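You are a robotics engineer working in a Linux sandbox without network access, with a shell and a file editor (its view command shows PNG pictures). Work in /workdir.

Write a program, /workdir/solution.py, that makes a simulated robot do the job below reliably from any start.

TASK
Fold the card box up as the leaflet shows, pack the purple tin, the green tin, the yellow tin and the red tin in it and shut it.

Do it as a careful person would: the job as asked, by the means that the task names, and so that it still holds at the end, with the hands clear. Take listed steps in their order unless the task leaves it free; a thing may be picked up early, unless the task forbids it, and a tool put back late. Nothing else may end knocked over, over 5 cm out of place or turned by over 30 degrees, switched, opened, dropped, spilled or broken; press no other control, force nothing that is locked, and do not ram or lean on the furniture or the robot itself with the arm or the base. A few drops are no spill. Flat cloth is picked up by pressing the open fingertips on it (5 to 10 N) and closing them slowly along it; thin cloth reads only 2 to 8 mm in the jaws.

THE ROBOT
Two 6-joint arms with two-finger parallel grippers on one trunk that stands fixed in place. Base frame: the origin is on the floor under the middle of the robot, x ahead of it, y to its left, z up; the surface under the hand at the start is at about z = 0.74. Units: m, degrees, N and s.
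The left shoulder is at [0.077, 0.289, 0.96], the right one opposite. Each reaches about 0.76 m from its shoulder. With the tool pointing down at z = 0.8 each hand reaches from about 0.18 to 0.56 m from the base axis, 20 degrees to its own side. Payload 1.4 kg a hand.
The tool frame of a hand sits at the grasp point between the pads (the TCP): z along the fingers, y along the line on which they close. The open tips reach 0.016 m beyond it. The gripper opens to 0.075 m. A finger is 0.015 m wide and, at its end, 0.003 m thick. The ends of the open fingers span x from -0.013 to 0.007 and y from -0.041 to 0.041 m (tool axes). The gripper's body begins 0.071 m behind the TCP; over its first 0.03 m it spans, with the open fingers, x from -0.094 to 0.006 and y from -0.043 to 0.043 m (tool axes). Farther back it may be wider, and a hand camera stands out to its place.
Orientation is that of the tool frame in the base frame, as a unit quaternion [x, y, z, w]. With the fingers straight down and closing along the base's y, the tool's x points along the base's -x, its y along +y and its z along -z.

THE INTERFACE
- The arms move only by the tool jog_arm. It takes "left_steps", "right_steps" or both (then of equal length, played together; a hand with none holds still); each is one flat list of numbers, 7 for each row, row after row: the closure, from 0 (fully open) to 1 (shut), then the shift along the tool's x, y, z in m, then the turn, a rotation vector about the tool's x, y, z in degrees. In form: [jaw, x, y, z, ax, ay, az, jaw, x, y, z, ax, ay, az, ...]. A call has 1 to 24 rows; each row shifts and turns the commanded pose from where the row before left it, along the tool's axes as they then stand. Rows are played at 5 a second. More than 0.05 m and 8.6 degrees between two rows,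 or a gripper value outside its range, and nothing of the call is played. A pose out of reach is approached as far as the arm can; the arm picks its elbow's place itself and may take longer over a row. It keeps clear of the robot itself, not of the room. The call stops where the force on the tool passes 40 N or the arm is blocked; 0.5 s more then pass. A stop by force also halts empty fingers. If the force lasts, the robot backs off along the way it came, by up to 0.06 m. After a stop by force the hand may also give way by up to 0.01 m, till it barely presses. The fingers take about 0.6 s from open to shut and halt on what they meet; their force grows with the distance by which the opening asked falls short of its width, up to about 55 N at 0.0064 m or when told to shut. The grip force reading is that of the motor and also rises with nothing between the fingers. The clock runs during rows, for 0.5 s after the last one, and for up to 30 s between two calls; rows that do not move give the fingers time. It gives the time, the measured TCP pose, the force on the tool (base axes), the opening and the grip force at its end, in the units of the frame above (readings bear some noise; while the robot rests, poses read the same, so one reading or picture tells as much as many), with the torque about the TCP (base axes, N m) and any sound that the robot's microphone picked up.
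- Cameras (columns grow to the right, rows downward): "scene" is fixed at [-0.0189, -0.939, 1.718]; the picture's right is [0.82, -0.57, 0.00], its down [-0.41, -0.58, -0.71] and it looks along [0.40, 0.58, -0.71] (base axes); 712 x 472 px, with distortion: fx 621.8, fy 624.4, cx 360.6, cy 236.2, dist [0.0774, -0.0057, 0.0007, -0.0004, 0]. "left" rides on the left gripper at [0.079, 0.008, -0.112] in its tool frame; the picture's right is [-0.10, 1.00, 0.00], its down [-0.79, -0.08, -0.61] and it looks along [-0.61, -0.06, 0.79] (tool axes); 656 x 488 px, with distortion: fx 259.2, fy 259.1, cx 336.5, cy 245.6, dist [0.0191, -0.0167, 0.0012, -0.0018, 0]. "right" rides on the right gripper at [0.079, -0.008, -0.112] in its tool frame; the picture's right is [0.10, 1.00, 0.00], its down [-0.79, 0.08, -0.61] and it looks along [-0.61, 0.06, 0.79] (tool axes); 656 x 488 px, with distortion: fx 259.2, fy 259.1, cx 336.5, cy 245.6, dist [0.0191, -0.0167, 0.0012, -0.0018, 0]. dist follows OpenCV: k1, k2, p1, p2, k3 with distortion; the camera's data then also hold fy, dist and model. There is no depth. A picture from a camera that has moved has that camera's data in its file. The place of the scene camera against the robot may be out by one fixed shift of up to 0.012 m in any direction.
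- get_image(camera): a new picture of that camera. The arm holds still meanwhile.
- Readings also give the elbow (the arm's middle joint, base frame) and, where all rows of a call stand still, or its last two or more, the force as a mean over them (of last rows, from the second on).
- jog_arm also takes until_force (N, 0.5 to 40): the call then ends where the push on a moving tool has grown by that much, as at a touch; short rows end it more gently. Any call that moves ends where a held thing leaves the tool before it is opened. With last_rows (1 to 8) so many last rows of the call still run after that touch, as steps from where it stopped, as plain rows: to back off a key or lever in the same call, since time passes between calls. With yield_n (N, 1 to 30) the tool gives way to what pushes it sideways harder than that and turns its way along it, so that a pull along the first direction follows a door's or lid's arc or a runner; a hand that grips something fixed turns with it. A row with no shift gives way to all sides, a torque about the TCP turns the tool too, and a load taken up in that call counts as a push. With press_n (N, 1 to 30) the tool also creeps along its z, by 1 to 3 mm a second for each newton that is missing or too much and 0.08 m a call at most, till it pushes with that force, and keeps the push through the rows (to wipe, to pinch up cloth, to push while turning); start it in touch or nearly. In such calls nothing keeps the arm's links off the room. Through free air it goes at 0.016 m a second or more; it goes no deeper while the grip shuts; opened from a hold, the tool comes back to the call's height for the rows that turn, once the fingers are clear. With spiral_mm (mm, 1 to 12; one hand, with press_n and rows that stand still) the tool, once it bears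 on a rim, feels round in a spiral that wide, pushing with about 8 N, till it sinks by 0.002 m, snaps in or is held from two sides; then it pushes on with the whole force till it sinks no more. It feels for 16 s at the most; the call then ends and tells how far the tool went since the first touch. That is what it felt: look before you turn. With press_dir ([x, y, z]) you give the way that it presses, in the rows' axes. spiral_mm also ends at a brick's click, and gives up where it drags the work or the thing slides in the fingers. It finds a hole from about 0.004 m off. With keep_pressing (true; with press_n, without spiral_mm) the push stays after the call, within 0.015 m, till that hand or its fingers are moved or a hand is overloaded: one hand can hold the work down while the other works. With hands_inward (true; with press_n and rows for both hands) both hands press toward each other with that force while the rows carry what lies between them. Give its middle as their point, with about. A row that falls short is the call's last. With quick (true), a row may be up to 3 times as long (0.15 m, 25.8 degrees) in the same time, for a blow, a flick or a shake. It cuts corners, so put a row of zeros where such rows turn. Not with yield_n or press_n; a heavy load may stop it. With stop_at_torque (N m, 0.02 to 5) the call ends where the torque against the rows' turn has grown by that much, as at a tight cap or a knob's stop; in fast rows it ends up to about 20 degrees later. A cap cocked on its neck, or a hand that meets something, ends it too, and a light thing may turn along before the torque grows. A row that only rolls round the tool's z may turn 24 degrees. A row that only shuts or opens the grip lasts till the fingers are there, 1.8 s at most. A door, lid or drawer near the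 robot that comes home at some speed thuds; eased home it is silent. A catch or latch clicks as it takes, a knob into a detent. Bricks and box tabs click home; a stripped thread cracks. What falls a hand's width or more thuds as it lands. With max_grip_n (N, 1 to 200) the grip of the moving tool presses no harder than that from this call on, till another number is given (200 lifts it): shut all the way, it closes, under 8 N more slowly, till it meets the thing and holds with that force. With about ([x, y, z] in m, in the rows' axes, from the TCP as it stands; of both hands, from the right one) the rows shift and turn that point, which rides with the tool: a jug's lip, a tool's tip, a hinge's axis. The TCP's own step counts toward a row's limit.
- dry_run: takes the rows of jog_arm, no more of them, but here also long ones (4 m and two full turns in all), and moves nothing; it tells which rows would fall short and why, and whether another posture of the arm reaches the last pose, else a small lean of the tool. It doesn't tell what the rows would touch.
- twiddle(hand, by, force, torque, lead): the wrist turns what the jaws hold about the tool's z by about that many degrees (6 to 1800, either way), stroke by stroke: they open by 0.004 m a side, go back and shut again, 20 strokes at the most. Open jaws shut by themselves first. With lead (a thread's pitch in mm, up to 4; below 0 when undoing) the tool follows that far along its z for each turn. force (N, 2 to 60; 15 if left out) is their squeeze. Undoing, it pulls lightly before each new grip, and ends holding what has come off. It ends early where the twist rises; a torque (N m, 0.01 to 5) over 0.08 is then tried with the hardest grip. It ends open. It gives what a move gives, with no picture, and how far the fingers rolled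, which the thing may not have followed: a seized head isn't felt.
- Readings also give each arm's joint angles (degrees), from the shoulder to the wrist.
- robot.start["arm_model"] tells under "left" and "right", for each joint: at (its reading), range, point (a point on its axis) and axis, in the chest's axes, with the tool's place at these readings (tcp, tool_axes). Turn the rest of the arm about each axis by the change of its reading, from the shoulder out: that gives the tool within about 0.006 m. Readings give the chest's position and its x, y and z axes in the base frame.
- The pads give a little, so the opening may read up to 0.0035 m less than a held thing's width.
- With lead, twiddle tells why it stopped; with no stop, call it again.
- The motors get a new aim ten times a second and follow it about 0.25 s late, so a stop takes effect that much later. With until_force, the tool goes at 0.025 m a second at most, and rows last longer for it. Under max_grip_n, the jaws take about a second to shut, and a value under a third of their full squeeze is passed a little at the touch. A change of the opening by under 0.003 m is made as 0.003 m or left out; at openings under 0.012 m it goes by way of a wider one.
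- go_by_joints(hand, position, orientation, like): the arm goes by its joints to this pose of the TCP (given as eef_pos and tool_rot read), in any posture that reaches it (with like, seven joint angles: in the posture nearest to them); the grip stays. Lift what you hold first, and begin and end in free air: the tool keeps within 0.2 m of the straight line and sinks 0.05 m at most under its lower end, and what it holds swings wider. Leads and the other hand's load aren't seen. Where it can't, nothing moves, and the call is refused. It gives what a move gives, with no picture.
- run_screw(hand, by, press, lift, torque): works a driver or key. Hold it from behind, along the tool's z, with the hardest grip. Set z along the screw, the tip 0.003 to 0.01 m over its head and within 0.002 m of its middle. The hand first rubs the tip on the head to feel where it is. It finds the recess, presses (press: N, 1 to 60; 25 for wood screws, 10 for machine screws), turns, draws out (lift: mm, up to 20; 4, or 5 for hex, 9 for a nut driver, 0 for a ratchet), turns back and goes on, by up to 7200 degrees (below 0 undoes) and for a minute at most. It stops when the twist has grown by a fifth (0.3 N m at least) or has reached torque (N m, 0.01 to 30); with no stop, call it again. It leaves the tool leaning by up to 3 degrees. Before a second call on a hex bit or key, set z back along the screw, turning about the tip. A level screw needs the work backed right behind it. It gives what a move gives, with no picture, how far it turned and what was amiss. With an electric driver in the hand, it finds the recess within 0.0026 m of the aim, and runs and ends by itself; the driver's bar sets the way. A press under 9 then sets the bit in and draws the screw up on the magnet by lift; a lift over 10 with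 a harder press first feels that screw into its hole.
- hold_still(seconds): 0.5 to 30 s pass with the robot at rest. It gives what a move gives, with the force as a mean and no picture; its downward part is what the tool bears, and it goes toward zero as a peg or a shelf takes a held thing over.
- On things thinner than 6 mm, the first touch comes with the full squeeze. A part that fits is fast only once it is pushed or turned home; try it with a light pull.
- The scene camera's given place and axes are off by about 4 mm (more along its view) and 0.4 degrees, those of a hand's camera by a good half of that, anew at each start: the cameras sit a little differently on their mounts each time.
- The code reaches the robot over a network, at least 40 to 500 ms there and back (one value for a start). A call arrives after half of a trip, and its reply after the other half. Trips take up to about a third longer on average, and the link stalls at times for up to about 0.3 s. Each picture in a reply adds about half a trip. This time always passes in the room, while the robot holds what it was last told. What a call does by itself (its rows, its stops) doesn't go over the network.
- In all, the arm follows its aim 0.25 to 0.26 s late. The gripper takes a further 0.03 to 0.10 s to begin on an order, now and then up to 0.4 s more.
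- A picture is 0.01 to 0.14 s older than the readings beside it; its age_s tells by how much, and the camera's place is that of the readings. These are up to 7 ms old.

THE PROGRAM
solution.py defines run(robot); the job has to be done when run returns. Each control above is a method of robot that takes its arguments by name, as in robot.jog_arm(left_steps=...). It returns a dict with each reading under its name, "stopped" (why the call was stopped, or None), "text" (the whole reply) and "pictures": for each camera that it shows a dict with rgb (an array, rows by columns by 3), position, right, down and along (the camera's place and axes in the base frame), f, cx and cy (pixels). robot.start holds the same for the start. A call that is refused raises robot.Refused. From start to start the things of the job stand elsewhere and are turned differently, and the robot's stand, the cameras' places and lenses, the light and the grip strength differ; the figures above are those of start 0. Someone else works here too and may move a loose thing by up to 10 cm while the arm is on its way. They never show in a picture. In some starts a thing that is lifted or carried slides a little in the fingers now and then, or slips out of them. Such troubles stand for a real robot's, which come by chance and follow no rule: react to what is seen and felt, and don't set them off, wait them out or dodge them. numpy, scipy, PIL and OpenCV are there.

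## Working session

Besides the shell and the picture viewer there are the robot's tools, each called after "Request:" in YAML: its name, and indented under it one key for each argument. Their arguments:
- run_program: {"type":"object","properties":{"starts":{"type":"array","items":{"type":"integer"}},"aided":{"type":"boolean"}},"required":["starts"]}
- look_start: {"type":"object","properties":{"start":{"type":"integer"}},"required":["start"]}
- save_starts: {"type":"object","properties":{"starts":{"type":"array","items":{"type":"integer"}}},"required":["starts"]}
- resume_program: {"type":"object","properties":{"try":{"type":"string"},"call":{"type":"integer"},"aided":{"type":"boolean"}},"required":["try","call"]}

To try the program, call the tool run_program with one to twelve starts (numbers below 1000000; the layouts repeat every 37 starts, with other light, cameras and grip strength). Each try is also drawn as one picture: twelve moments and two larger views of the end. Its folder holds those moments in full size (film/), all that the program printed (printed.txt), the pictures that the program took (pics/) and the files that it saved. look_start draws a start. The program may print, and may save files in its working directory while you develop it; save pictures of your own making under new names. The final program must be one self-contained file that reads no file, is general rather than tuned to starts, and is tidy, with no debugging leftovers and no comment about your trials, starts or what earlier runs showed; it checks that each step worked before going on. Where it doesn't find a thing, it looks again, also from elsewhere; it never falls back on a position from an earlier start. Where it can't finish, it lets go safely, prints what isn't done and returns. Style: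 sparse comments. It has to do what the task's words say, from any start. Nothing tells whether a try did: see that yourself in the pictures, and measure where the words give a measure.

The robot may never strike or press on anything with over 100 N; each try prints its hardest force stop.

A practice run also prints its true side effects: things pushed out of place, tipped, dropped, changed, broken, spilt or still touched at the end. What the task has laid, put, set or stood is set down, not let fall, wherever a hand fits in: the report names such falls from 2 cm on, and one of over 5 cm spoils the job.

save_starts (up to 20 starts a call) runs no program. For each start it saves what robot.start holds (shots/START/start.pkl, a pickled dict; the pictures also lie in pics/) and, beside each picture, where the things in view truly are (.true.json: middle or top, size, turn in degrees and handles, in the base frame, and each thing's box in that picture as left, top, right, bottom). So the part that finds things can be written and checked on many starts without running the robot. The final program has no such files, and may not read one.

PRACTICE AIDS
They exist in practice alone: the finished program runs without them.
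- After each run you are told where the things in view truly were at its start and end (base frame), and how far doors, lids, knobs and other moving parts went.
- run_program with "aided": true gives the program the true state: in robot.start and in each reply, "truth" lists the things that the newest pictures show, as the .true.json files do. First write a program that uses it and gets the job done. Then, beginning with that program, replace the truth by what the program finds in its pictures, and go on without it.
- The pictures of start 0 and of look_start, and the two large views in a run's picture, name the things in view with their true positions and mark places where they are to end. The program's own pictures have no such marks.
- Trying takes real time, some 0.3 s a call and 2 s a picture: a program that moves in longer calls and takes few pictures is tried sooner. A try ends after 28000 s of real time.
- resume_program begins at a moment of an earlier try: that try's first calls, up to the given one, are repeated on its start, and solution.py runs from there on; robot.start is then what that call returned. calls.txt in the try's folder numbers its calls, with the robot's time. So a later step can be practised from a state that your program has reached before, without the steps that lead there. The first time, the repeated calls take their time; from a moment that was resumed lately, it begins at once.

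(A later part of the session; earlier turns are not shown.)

```bash
cd /workdir && cmp solution.py tmp/final_113.py && echo same && wc solution.py && cat tools/ends.py && python3 tools/ends.py 114
```

```text
same
  1926  13128 102674 solution.py
"""For each try of a run: the picture after the last tin is set down, and the last picture."""
import glob,sys,cv2,numpy as np,re
tiles=[]
for d in sorted(glob.glob('/workdir/runs/%s_*'%sys.argv[1])):
    f=sorted(glob.glob(d+'/pics/*.png'),key=lambda f:int(re.findall(r'/(\d+)_\w+.png',f)[0])); n=[int(re.findall(r'/(\d+)_\w+.png',x)[0]) for x in f]
    k=max(i for i in range(1,len(n)) if n[i]-n[i-1]>20)
    for x in (f[k-3],f[-1]):
        im=cv2.imread(x)[:330,90:570]; im=(255*(im/np.percentile(im,99.5)).clip(0,1)**0.8).astype(np.uint8); im=cv2.resize(im,(336,231),interpolation=cv2.INTER_AREA)
        cv2.putText(im,d.split('start')[1],(3,18),0,0.6,(0,255,255),2); tiles.append(im)
tiles+=[tiles[0]*0]*(-len(tiles)%4); cv2.imwrite('/workdir/tmp/m.png',np.vstack([np.hstack(tiles[i:i+4]) for i in range(0,len(tiles),4)]))
```

View /workdir/tmp/m.png

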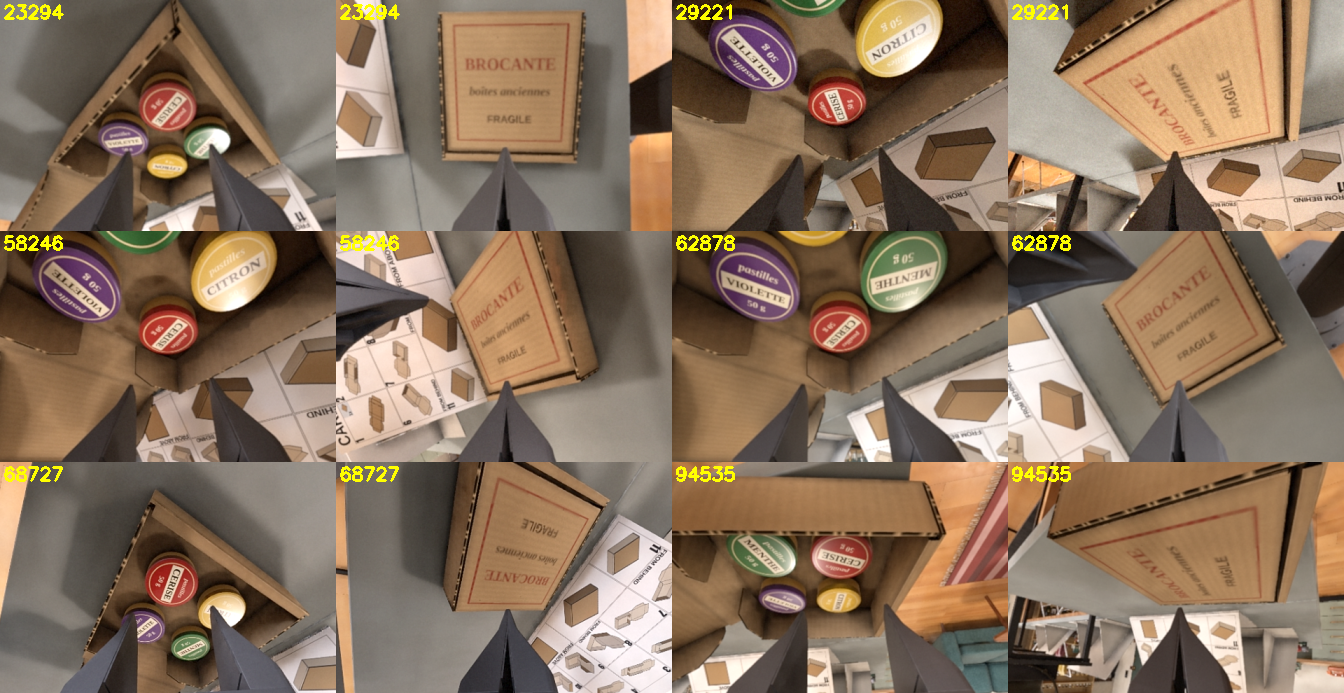

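```bash
cd /workdir && for d in runs/113_* runs/114_*; do echo "== $d"; ls $d | tr '\n' ' '; echo; cat $d/printed.txt; done
```

```text
== runs/113_start30715
calls.txt film film.png pics printed.txt solution.py 
The box is folded, packed and shut.
== runs/113_start6497
calls.txt film film.png pics printed.txt solution.py 
The box is folded, packed and shut.
== runs/113_start77788
calls.txt film film.png pics printed.txt solution.py 
fold the near front ear: the left hand is held up
pack the red tin: the tin is not in the fingers
The box is folded, packed and shut.
== runs/113_start83527
calls.txt film film.png pics printed.txt solution.py 
The box is folded, packed and shut.
== runs/113_start87481
calls.txt film film.png pics printed.txt solution.py 
The box is folded, packed and shut.
== runs/113_start89816
calls.txt film film.png pics printed.txt solution.py 
The box is folded, packed and shut.
== runs/114_start23294
calls.txt film film.png pics printed.txt solution.py 
pack the yellow tin: the yellow tin is not where it should be
The box is folded, packed and shut.
== runs/114_start29221
calls.txt film film.png pics printed.txt solution.py 
The box is folded, packed and shut.
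== runs/114_start58246
calls.txt film film.png pics printed.txt solution.py 
The box is folded, packed and shut.
== runs/114_start62878
calls.txt film film.png pics printed.txt solution.py 
pack the purple tin: the purple tin is not where it should be
The box is folded, packed and shut.
== runs/114_start68727
calls.txt film film.png pics printed.txt solution.py 
pack the purple tin: the tin is not in the fingers
pack the red tin: the tin is not in the fingers
pack the red tin: the tin is not in the fingers
The box is folded, packed and shut.
== runs/114_start94535
calls.txt film film.png pics printed.txt solution.py 
fold the front wall: the left hand is held up
The box is folded, packed and shut.
```

```bash
cd /workdir && grep -n "not in the fingers" -B14 -A6 solution.py | head -150; head -5 runs/114_start68727/calls.txt; wc -l runs/114_start68727/calls.txt runs/113_start77788/calls.txt; ls runs/114_start68727/pics | grep png | tr '\n' ' '
```

```text
1627-            with suppress(Trouble):
1628-                if holding():
1629-                    lift()
1630-                    self.go(hand, shift(z=LIFT) @ pose)
1631-                    if pose is poses[0]:
1632-                        pose = self.look(hand) @ pose
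1633-                if holding():
1634-                    self.land(hand, pose)
1635-                break
1636-        else:
1637-            with suppress(Trouble):
1638-                self.move(hand, shift(z=TABLE + 7 - apply(arm.goal, TIP)[2]) @ arm.goal, pace=8, until_force=8)
1639-        self.laden.discard(hand)
1640-        if not holding():
1641:            raise Trouble('the tin is not in the fingers')
1642-        self.play(hand, [Step(arm.goal, 62)] * 4, max_grip_n=200)
1643-        lift()
1644-
1645-    def shut(self):
1646-        """A right fingertip sweeps the lid over and holds it ajar while a left finger pushes the tuck flap in behind the front wall."""
1647-        stage = np.arange(0, len(SHUTTING) - 0.9, 0.25)
1 0.2 s get_image
2 0.9 s get_image
3 7.1 s jog_arm
4 7.5 s get_image
5 14.0 s jog_arm
  912 runs/114_start68727/calls.txt
  919 runs/113_start77788/calls.txt
 1831 total
000_left.png 000_right.png 000_scene.png 001_left.png 002_right.png 005_right.png 009_right.png 012_right.png 016_right.png 019_right.png 023_right.png 026_right.png 029_right.png 032_right.png 037_right.png 041_right.png 046_left.png 048_left.png 052_left.png 054_left.png 058_left.png 060_left.png 063_left.png 065_scene.png 067_left.png 071_right.png 095_right.png 098_right.png 130_right.png 134_right.png 136_right.png 146_left.png 149_right.png 170_right.png 173_right.png 182_left.png 185_right.png 215_right.png 217_right.png 241_right.png 243_left.png 271_left.png 273_left.png 297_left.png 302_right.png 309_right.png 311_left.png 339_left.png 343_right.png 350_right.png 352_left.png 407_right.png 441_right.png 443_right.png 445_right.png 452_right.png 454_right.png 480_right.png 482_right.png 485_right.png 510_right.png 513_left.png 545_right.png 569_right.png 571_right.png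 588_right.png 590_right.png 612_right.png 614_right.png 642_left.png 645_right.png 662_right.png 664_right.png 666_right.png 684_right.png 687_left.png 695_left.png 697_right.png 722_right.png 724_right.png 743_right.png 745_right.png 769_right.png 771_left.png 802_right.png 805_left.png 817_left.png 819_left.png 824_left.png 829_left.png 838_left.png 844_right.png 849_right.png 859_right.png 863_left.png 868_left.png 876_left.png 878_left.png 889_left.png 891_left.png 898_left.png 909_right.png 913_left.png 916_left.png 921_left.png 929_left.png 931_right.png 933_left.png 977_left.png 
```

View /workdir/runs/114_start68727/film.png

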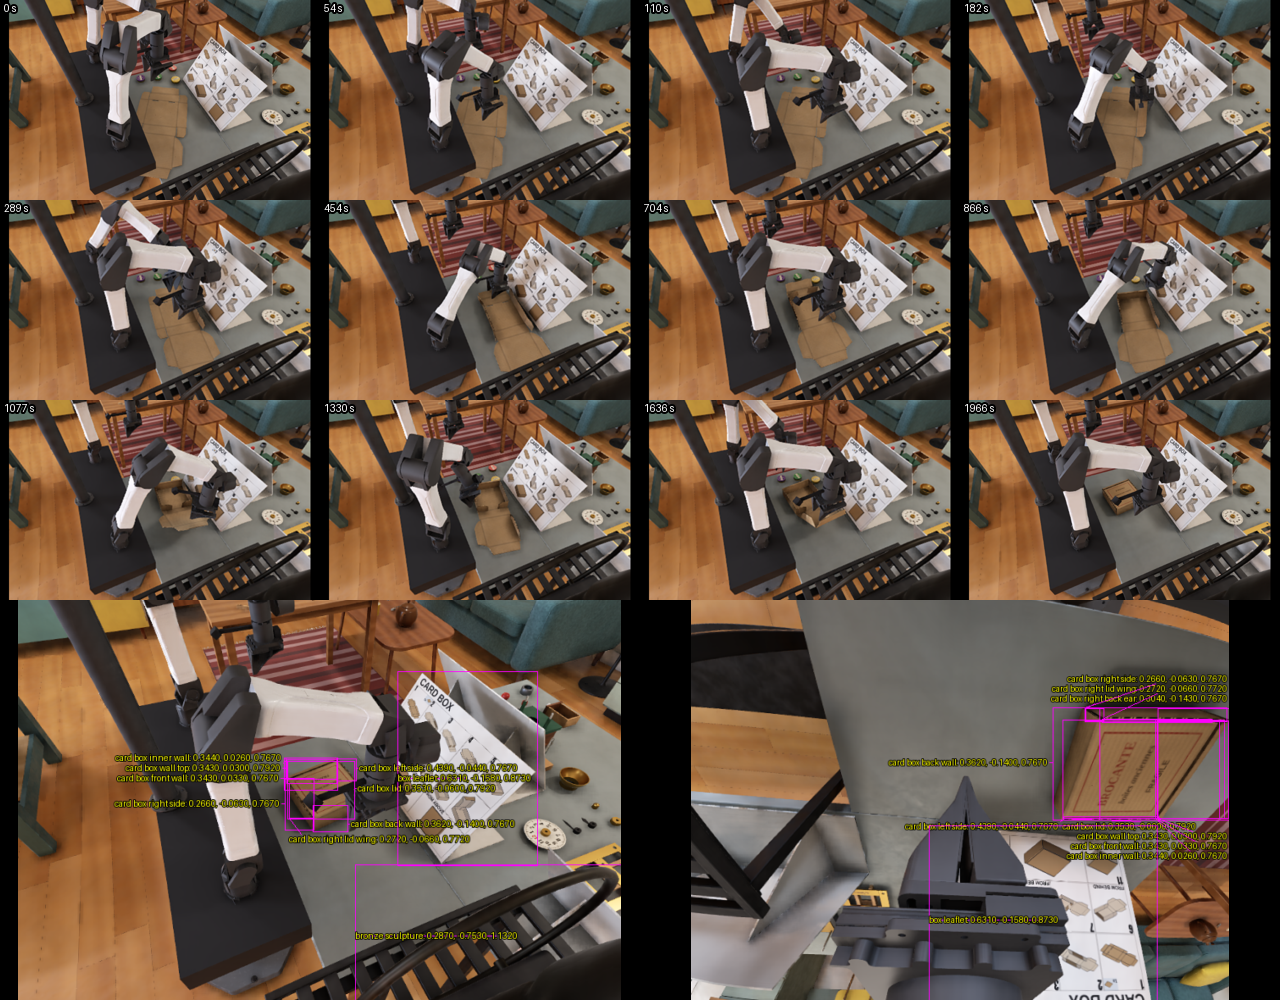

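```bash
cd /workdir && sed -n 1575,1644p solution.py; ls runs/113_start77788/pics | grep png | tail -24 | tr '\n' ' '; python3 - <<'E'
import cv2,numpy as np,glob,re
tiles=[]
def add(d,lo,hi):
    for f in sorted(glob.glob(d+'/pics/*.png')):
        n=int(re.findall(r'/(\d+)_\w+.png',f)[0])
        if lo<=n<=hi:
            im=cv2.imread(f); im=(255*(im/np.percentile(im,99.5)).clip(0,1)**0.8).astype(np.uint8); im=cv2.resize(im,(300,223),interpolation=cv2.INTER_AREA)
            cv2.putText(im,d[-5:]+' '+f.split('/')[-1][:-4],(3,18),0,0.55,(0,255,255),2); tiles.append(im)
add('runs/114_start68727',805,933)
tiles+=[tiles[0]*0]*(-len(tiles)%6); cv2.imwrite('tmp/m.png',np.vstack([np.hstack(tiles[i:i+6]) for i in range(0,len(tiles),6)]))
tiles=[]
add('runs/113_start77788',885,945)
tiles+=[tiles[0]*0]*(-len(tiles)%6); cv2.imwrite('tmp/m2.png',np.vstack([np.hstack(tiles[i:i+6]) for i in range(0,len(tiles),6)]))
E
```

```text
        self.move(hand, poses[1], pace=10, rest=2)
        self.lay(B)
        self.play(hand, [Step(poses[1], 35)] * 4, max_grip_n=200)
        self.let_go(hand, 45)

    def spot(self, hand, colour, place):
        """Where the tin is in the hand's own reckoning, if it is near that place."""
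        view = self.picture(hand)
        pose, score = locate([view], tin_shape(colour), shift(*place), (20, 20, 0), (4, 2))
        if score < 0.15:
            raise Trouble(f'the {colour} tin is not where it should be')
        return pose[:3, 3]

    def bring(self, colour, targets, costs):
        """Takes a tin to one of these places and sets it down."""
        place, rolls, tilts = self.tins.pop(colour), np.arange(-180, 180, 7.5), np.arange(-48, 49, 6)
        roll, tilt = grid(rolls, tilts)
        grips = shift(z=np.array([9, 9 + LIFT])) @ placed(rz(yaw_of(self.box.pose) + roll) @ ry(tilt) @ DOWN, TIP)
        gape = 66 if self.inside(place) else GAPE
        spots = [(place, gape)] + [(target, 62) for target in targets]
        scores = np.array([[self.rate(hand, shift(*spot) @ grips, width, rise=0, alone=True) for spot, width in spots] for hand in HANDS])
        self.tins[colour] = place
        # The tin is put down at the tilt at which it was taken, but the hand may turn on the way.
        target, putting, spin = (a[:, 0] for a in grid(range(len(targets)), range(len(grips)), range(-12, 13, 2)))
        taking = (putting + spin * len(tilts)) % len(grips)
        cost = abs(tilt[putting, 0]) / 80 + abs(spin) / 50 + costs[target]
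        hand, i = self.choose(np.minimum(scores[:, 0, taking], scores[:, 1 + target, putting]), cost, f'move the {colour} tin')
        target = targets[target[i]]
        (start, above), end = shift(*place) @ grips[taking[i]], shift(*target) @ grips[putting[i], 0]
        yield
        self.park(OTHER[hand])
        self.go(hand, shift(z=-13) @ above, gape)
        del self.tins[colour]
        start, self.stood = shift(*(self.spot(hand, colour, place) - place)) @ start, None
        self.move(hand, start, pace=10, rest=3)
        self.play(hand, [Step(start, 0)] * 7, max_grip_n=25)
        self.set_down(hand, [end, start, start])
        self.stood = colour
        self.tins[colour] = self.spot(hand, colour, target)

    def set_down(self, hand, poses):
        """Stands the held tin at the first of these poses that works out, or else on what is under it."""
        arm = self.arms[hand]

        def lift():
            self.move(hand, shift(z=max(TABLE + 9 + LIFT - apply(arm.goal, TIP)[2], 0)) @ arm.goal, pace=15, rest=2)

        def holding():
            return abs(arm.width - 2 * TIN_RADIUS) < 4.5

        self.laden.add(hand)
        for pose in poses:
            with suppress(Trouble):
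                if holding():
                    lift()
                    self.go(hand, shift(z=LIFT) @ pose)
                    if pose is poses[0]:
                        pose = self.look(hand) @ pose
                if holding():
                    self.land(hand, pose)
                break
        else:
            with suppress(Trouble):
                self.move(hand, shift(z=TABLE + 7 - apply(arm.goal, TIP)[2]) @ arm.goal, pace=8, until_force=8)
        self.laden.discard(hand)
        if not holding():
            raise Trouble('the tin is not in the fingers')
        self.play(hand, [Step(arm.goal, 62)] * 4, max_grip_n=200)
        lift()

772_right.png 791_right.png 793_right.png 817_right.png 819_left.png 851_right.png 854_left.png 859_left.png 867_left.png 869_left.png 875_left.png 884_left.png 886_left.png 891_left.png 899_left.png 902_left.png 913_left.png 915_left.png 921_left.png 926_left.png 933_left.png 935_right.png 937_left.png 981_left.png 
```

View /workdir/tmp/m.png

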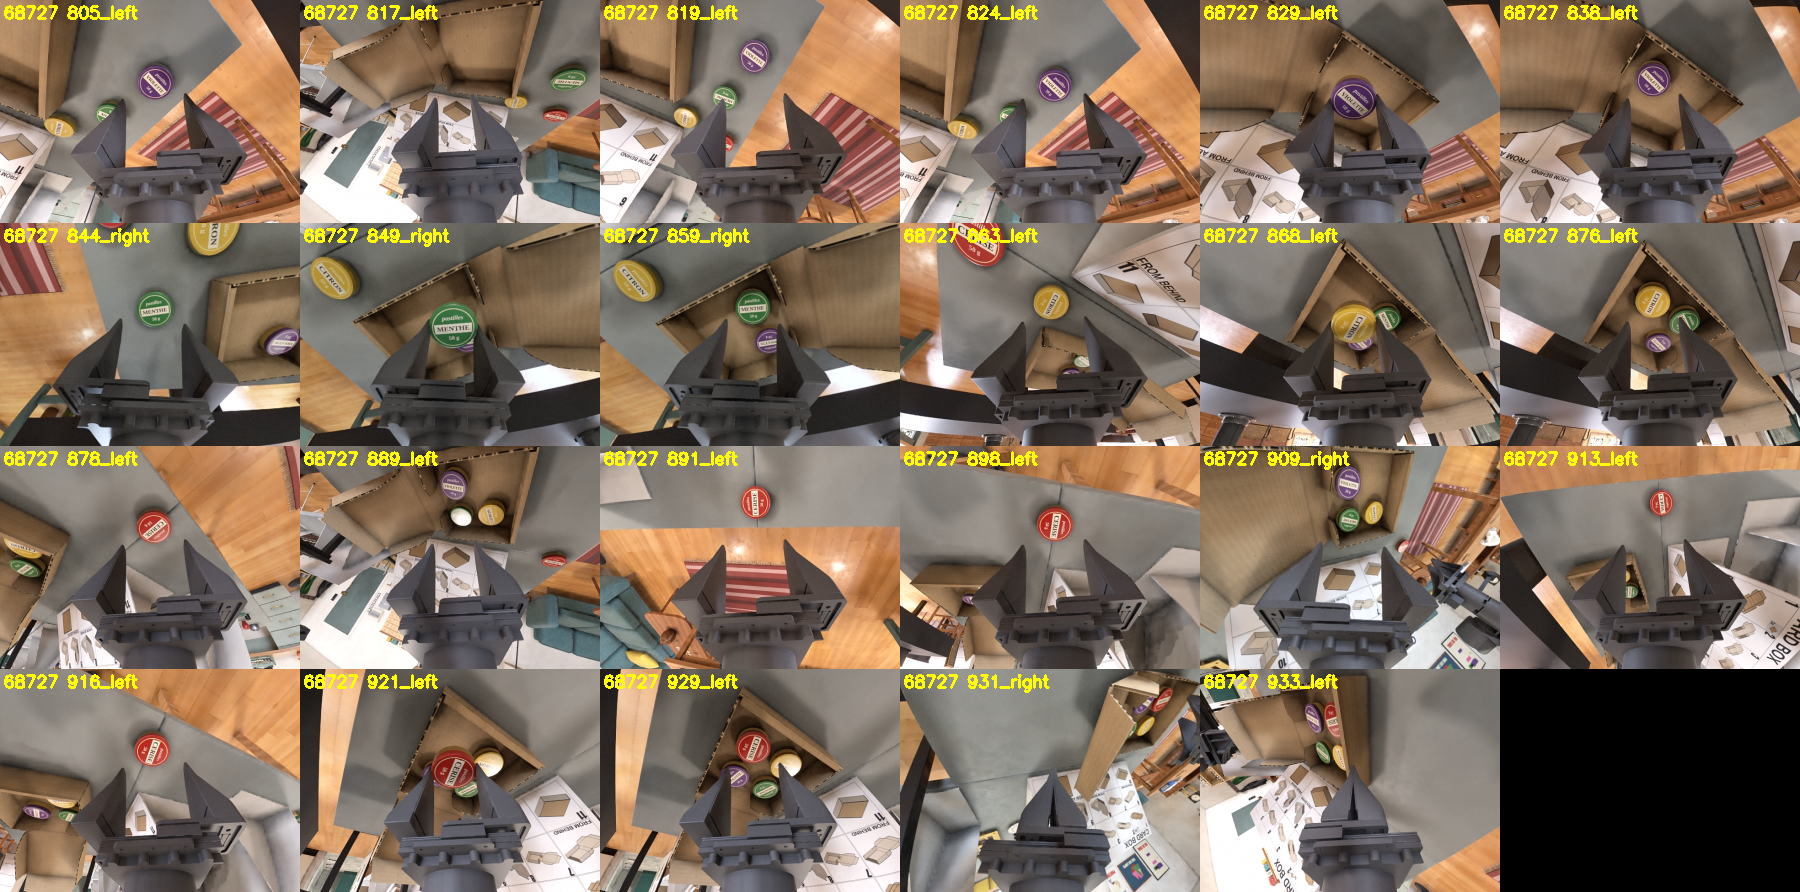

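View /workdir/tmp/m2.png

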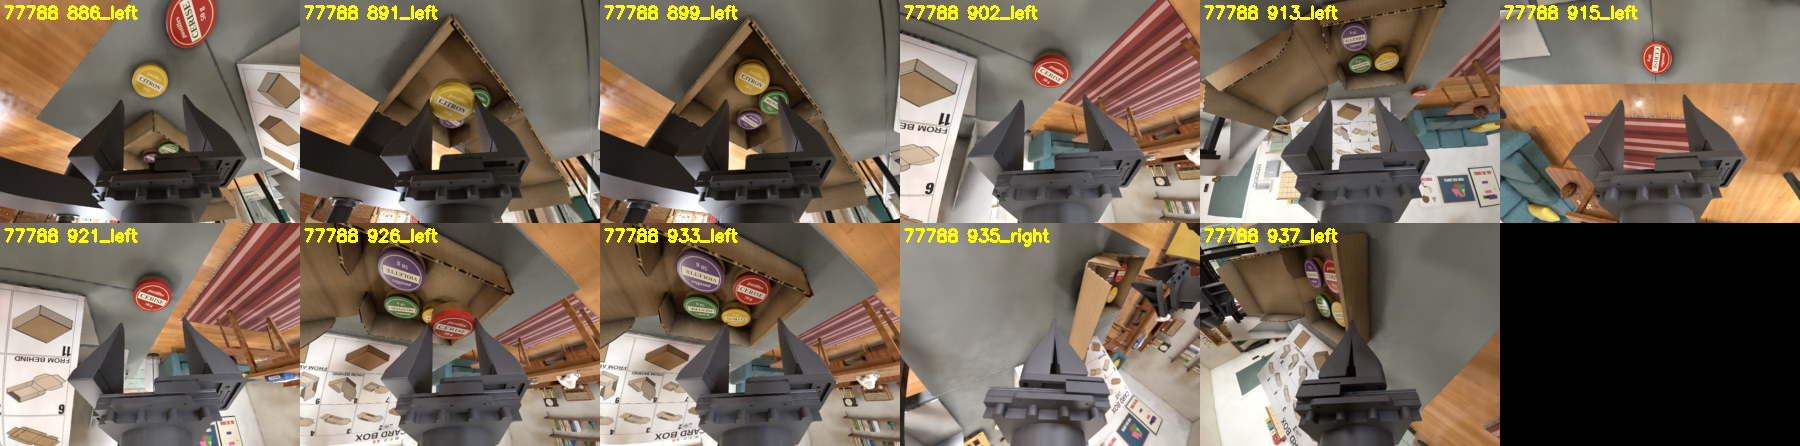

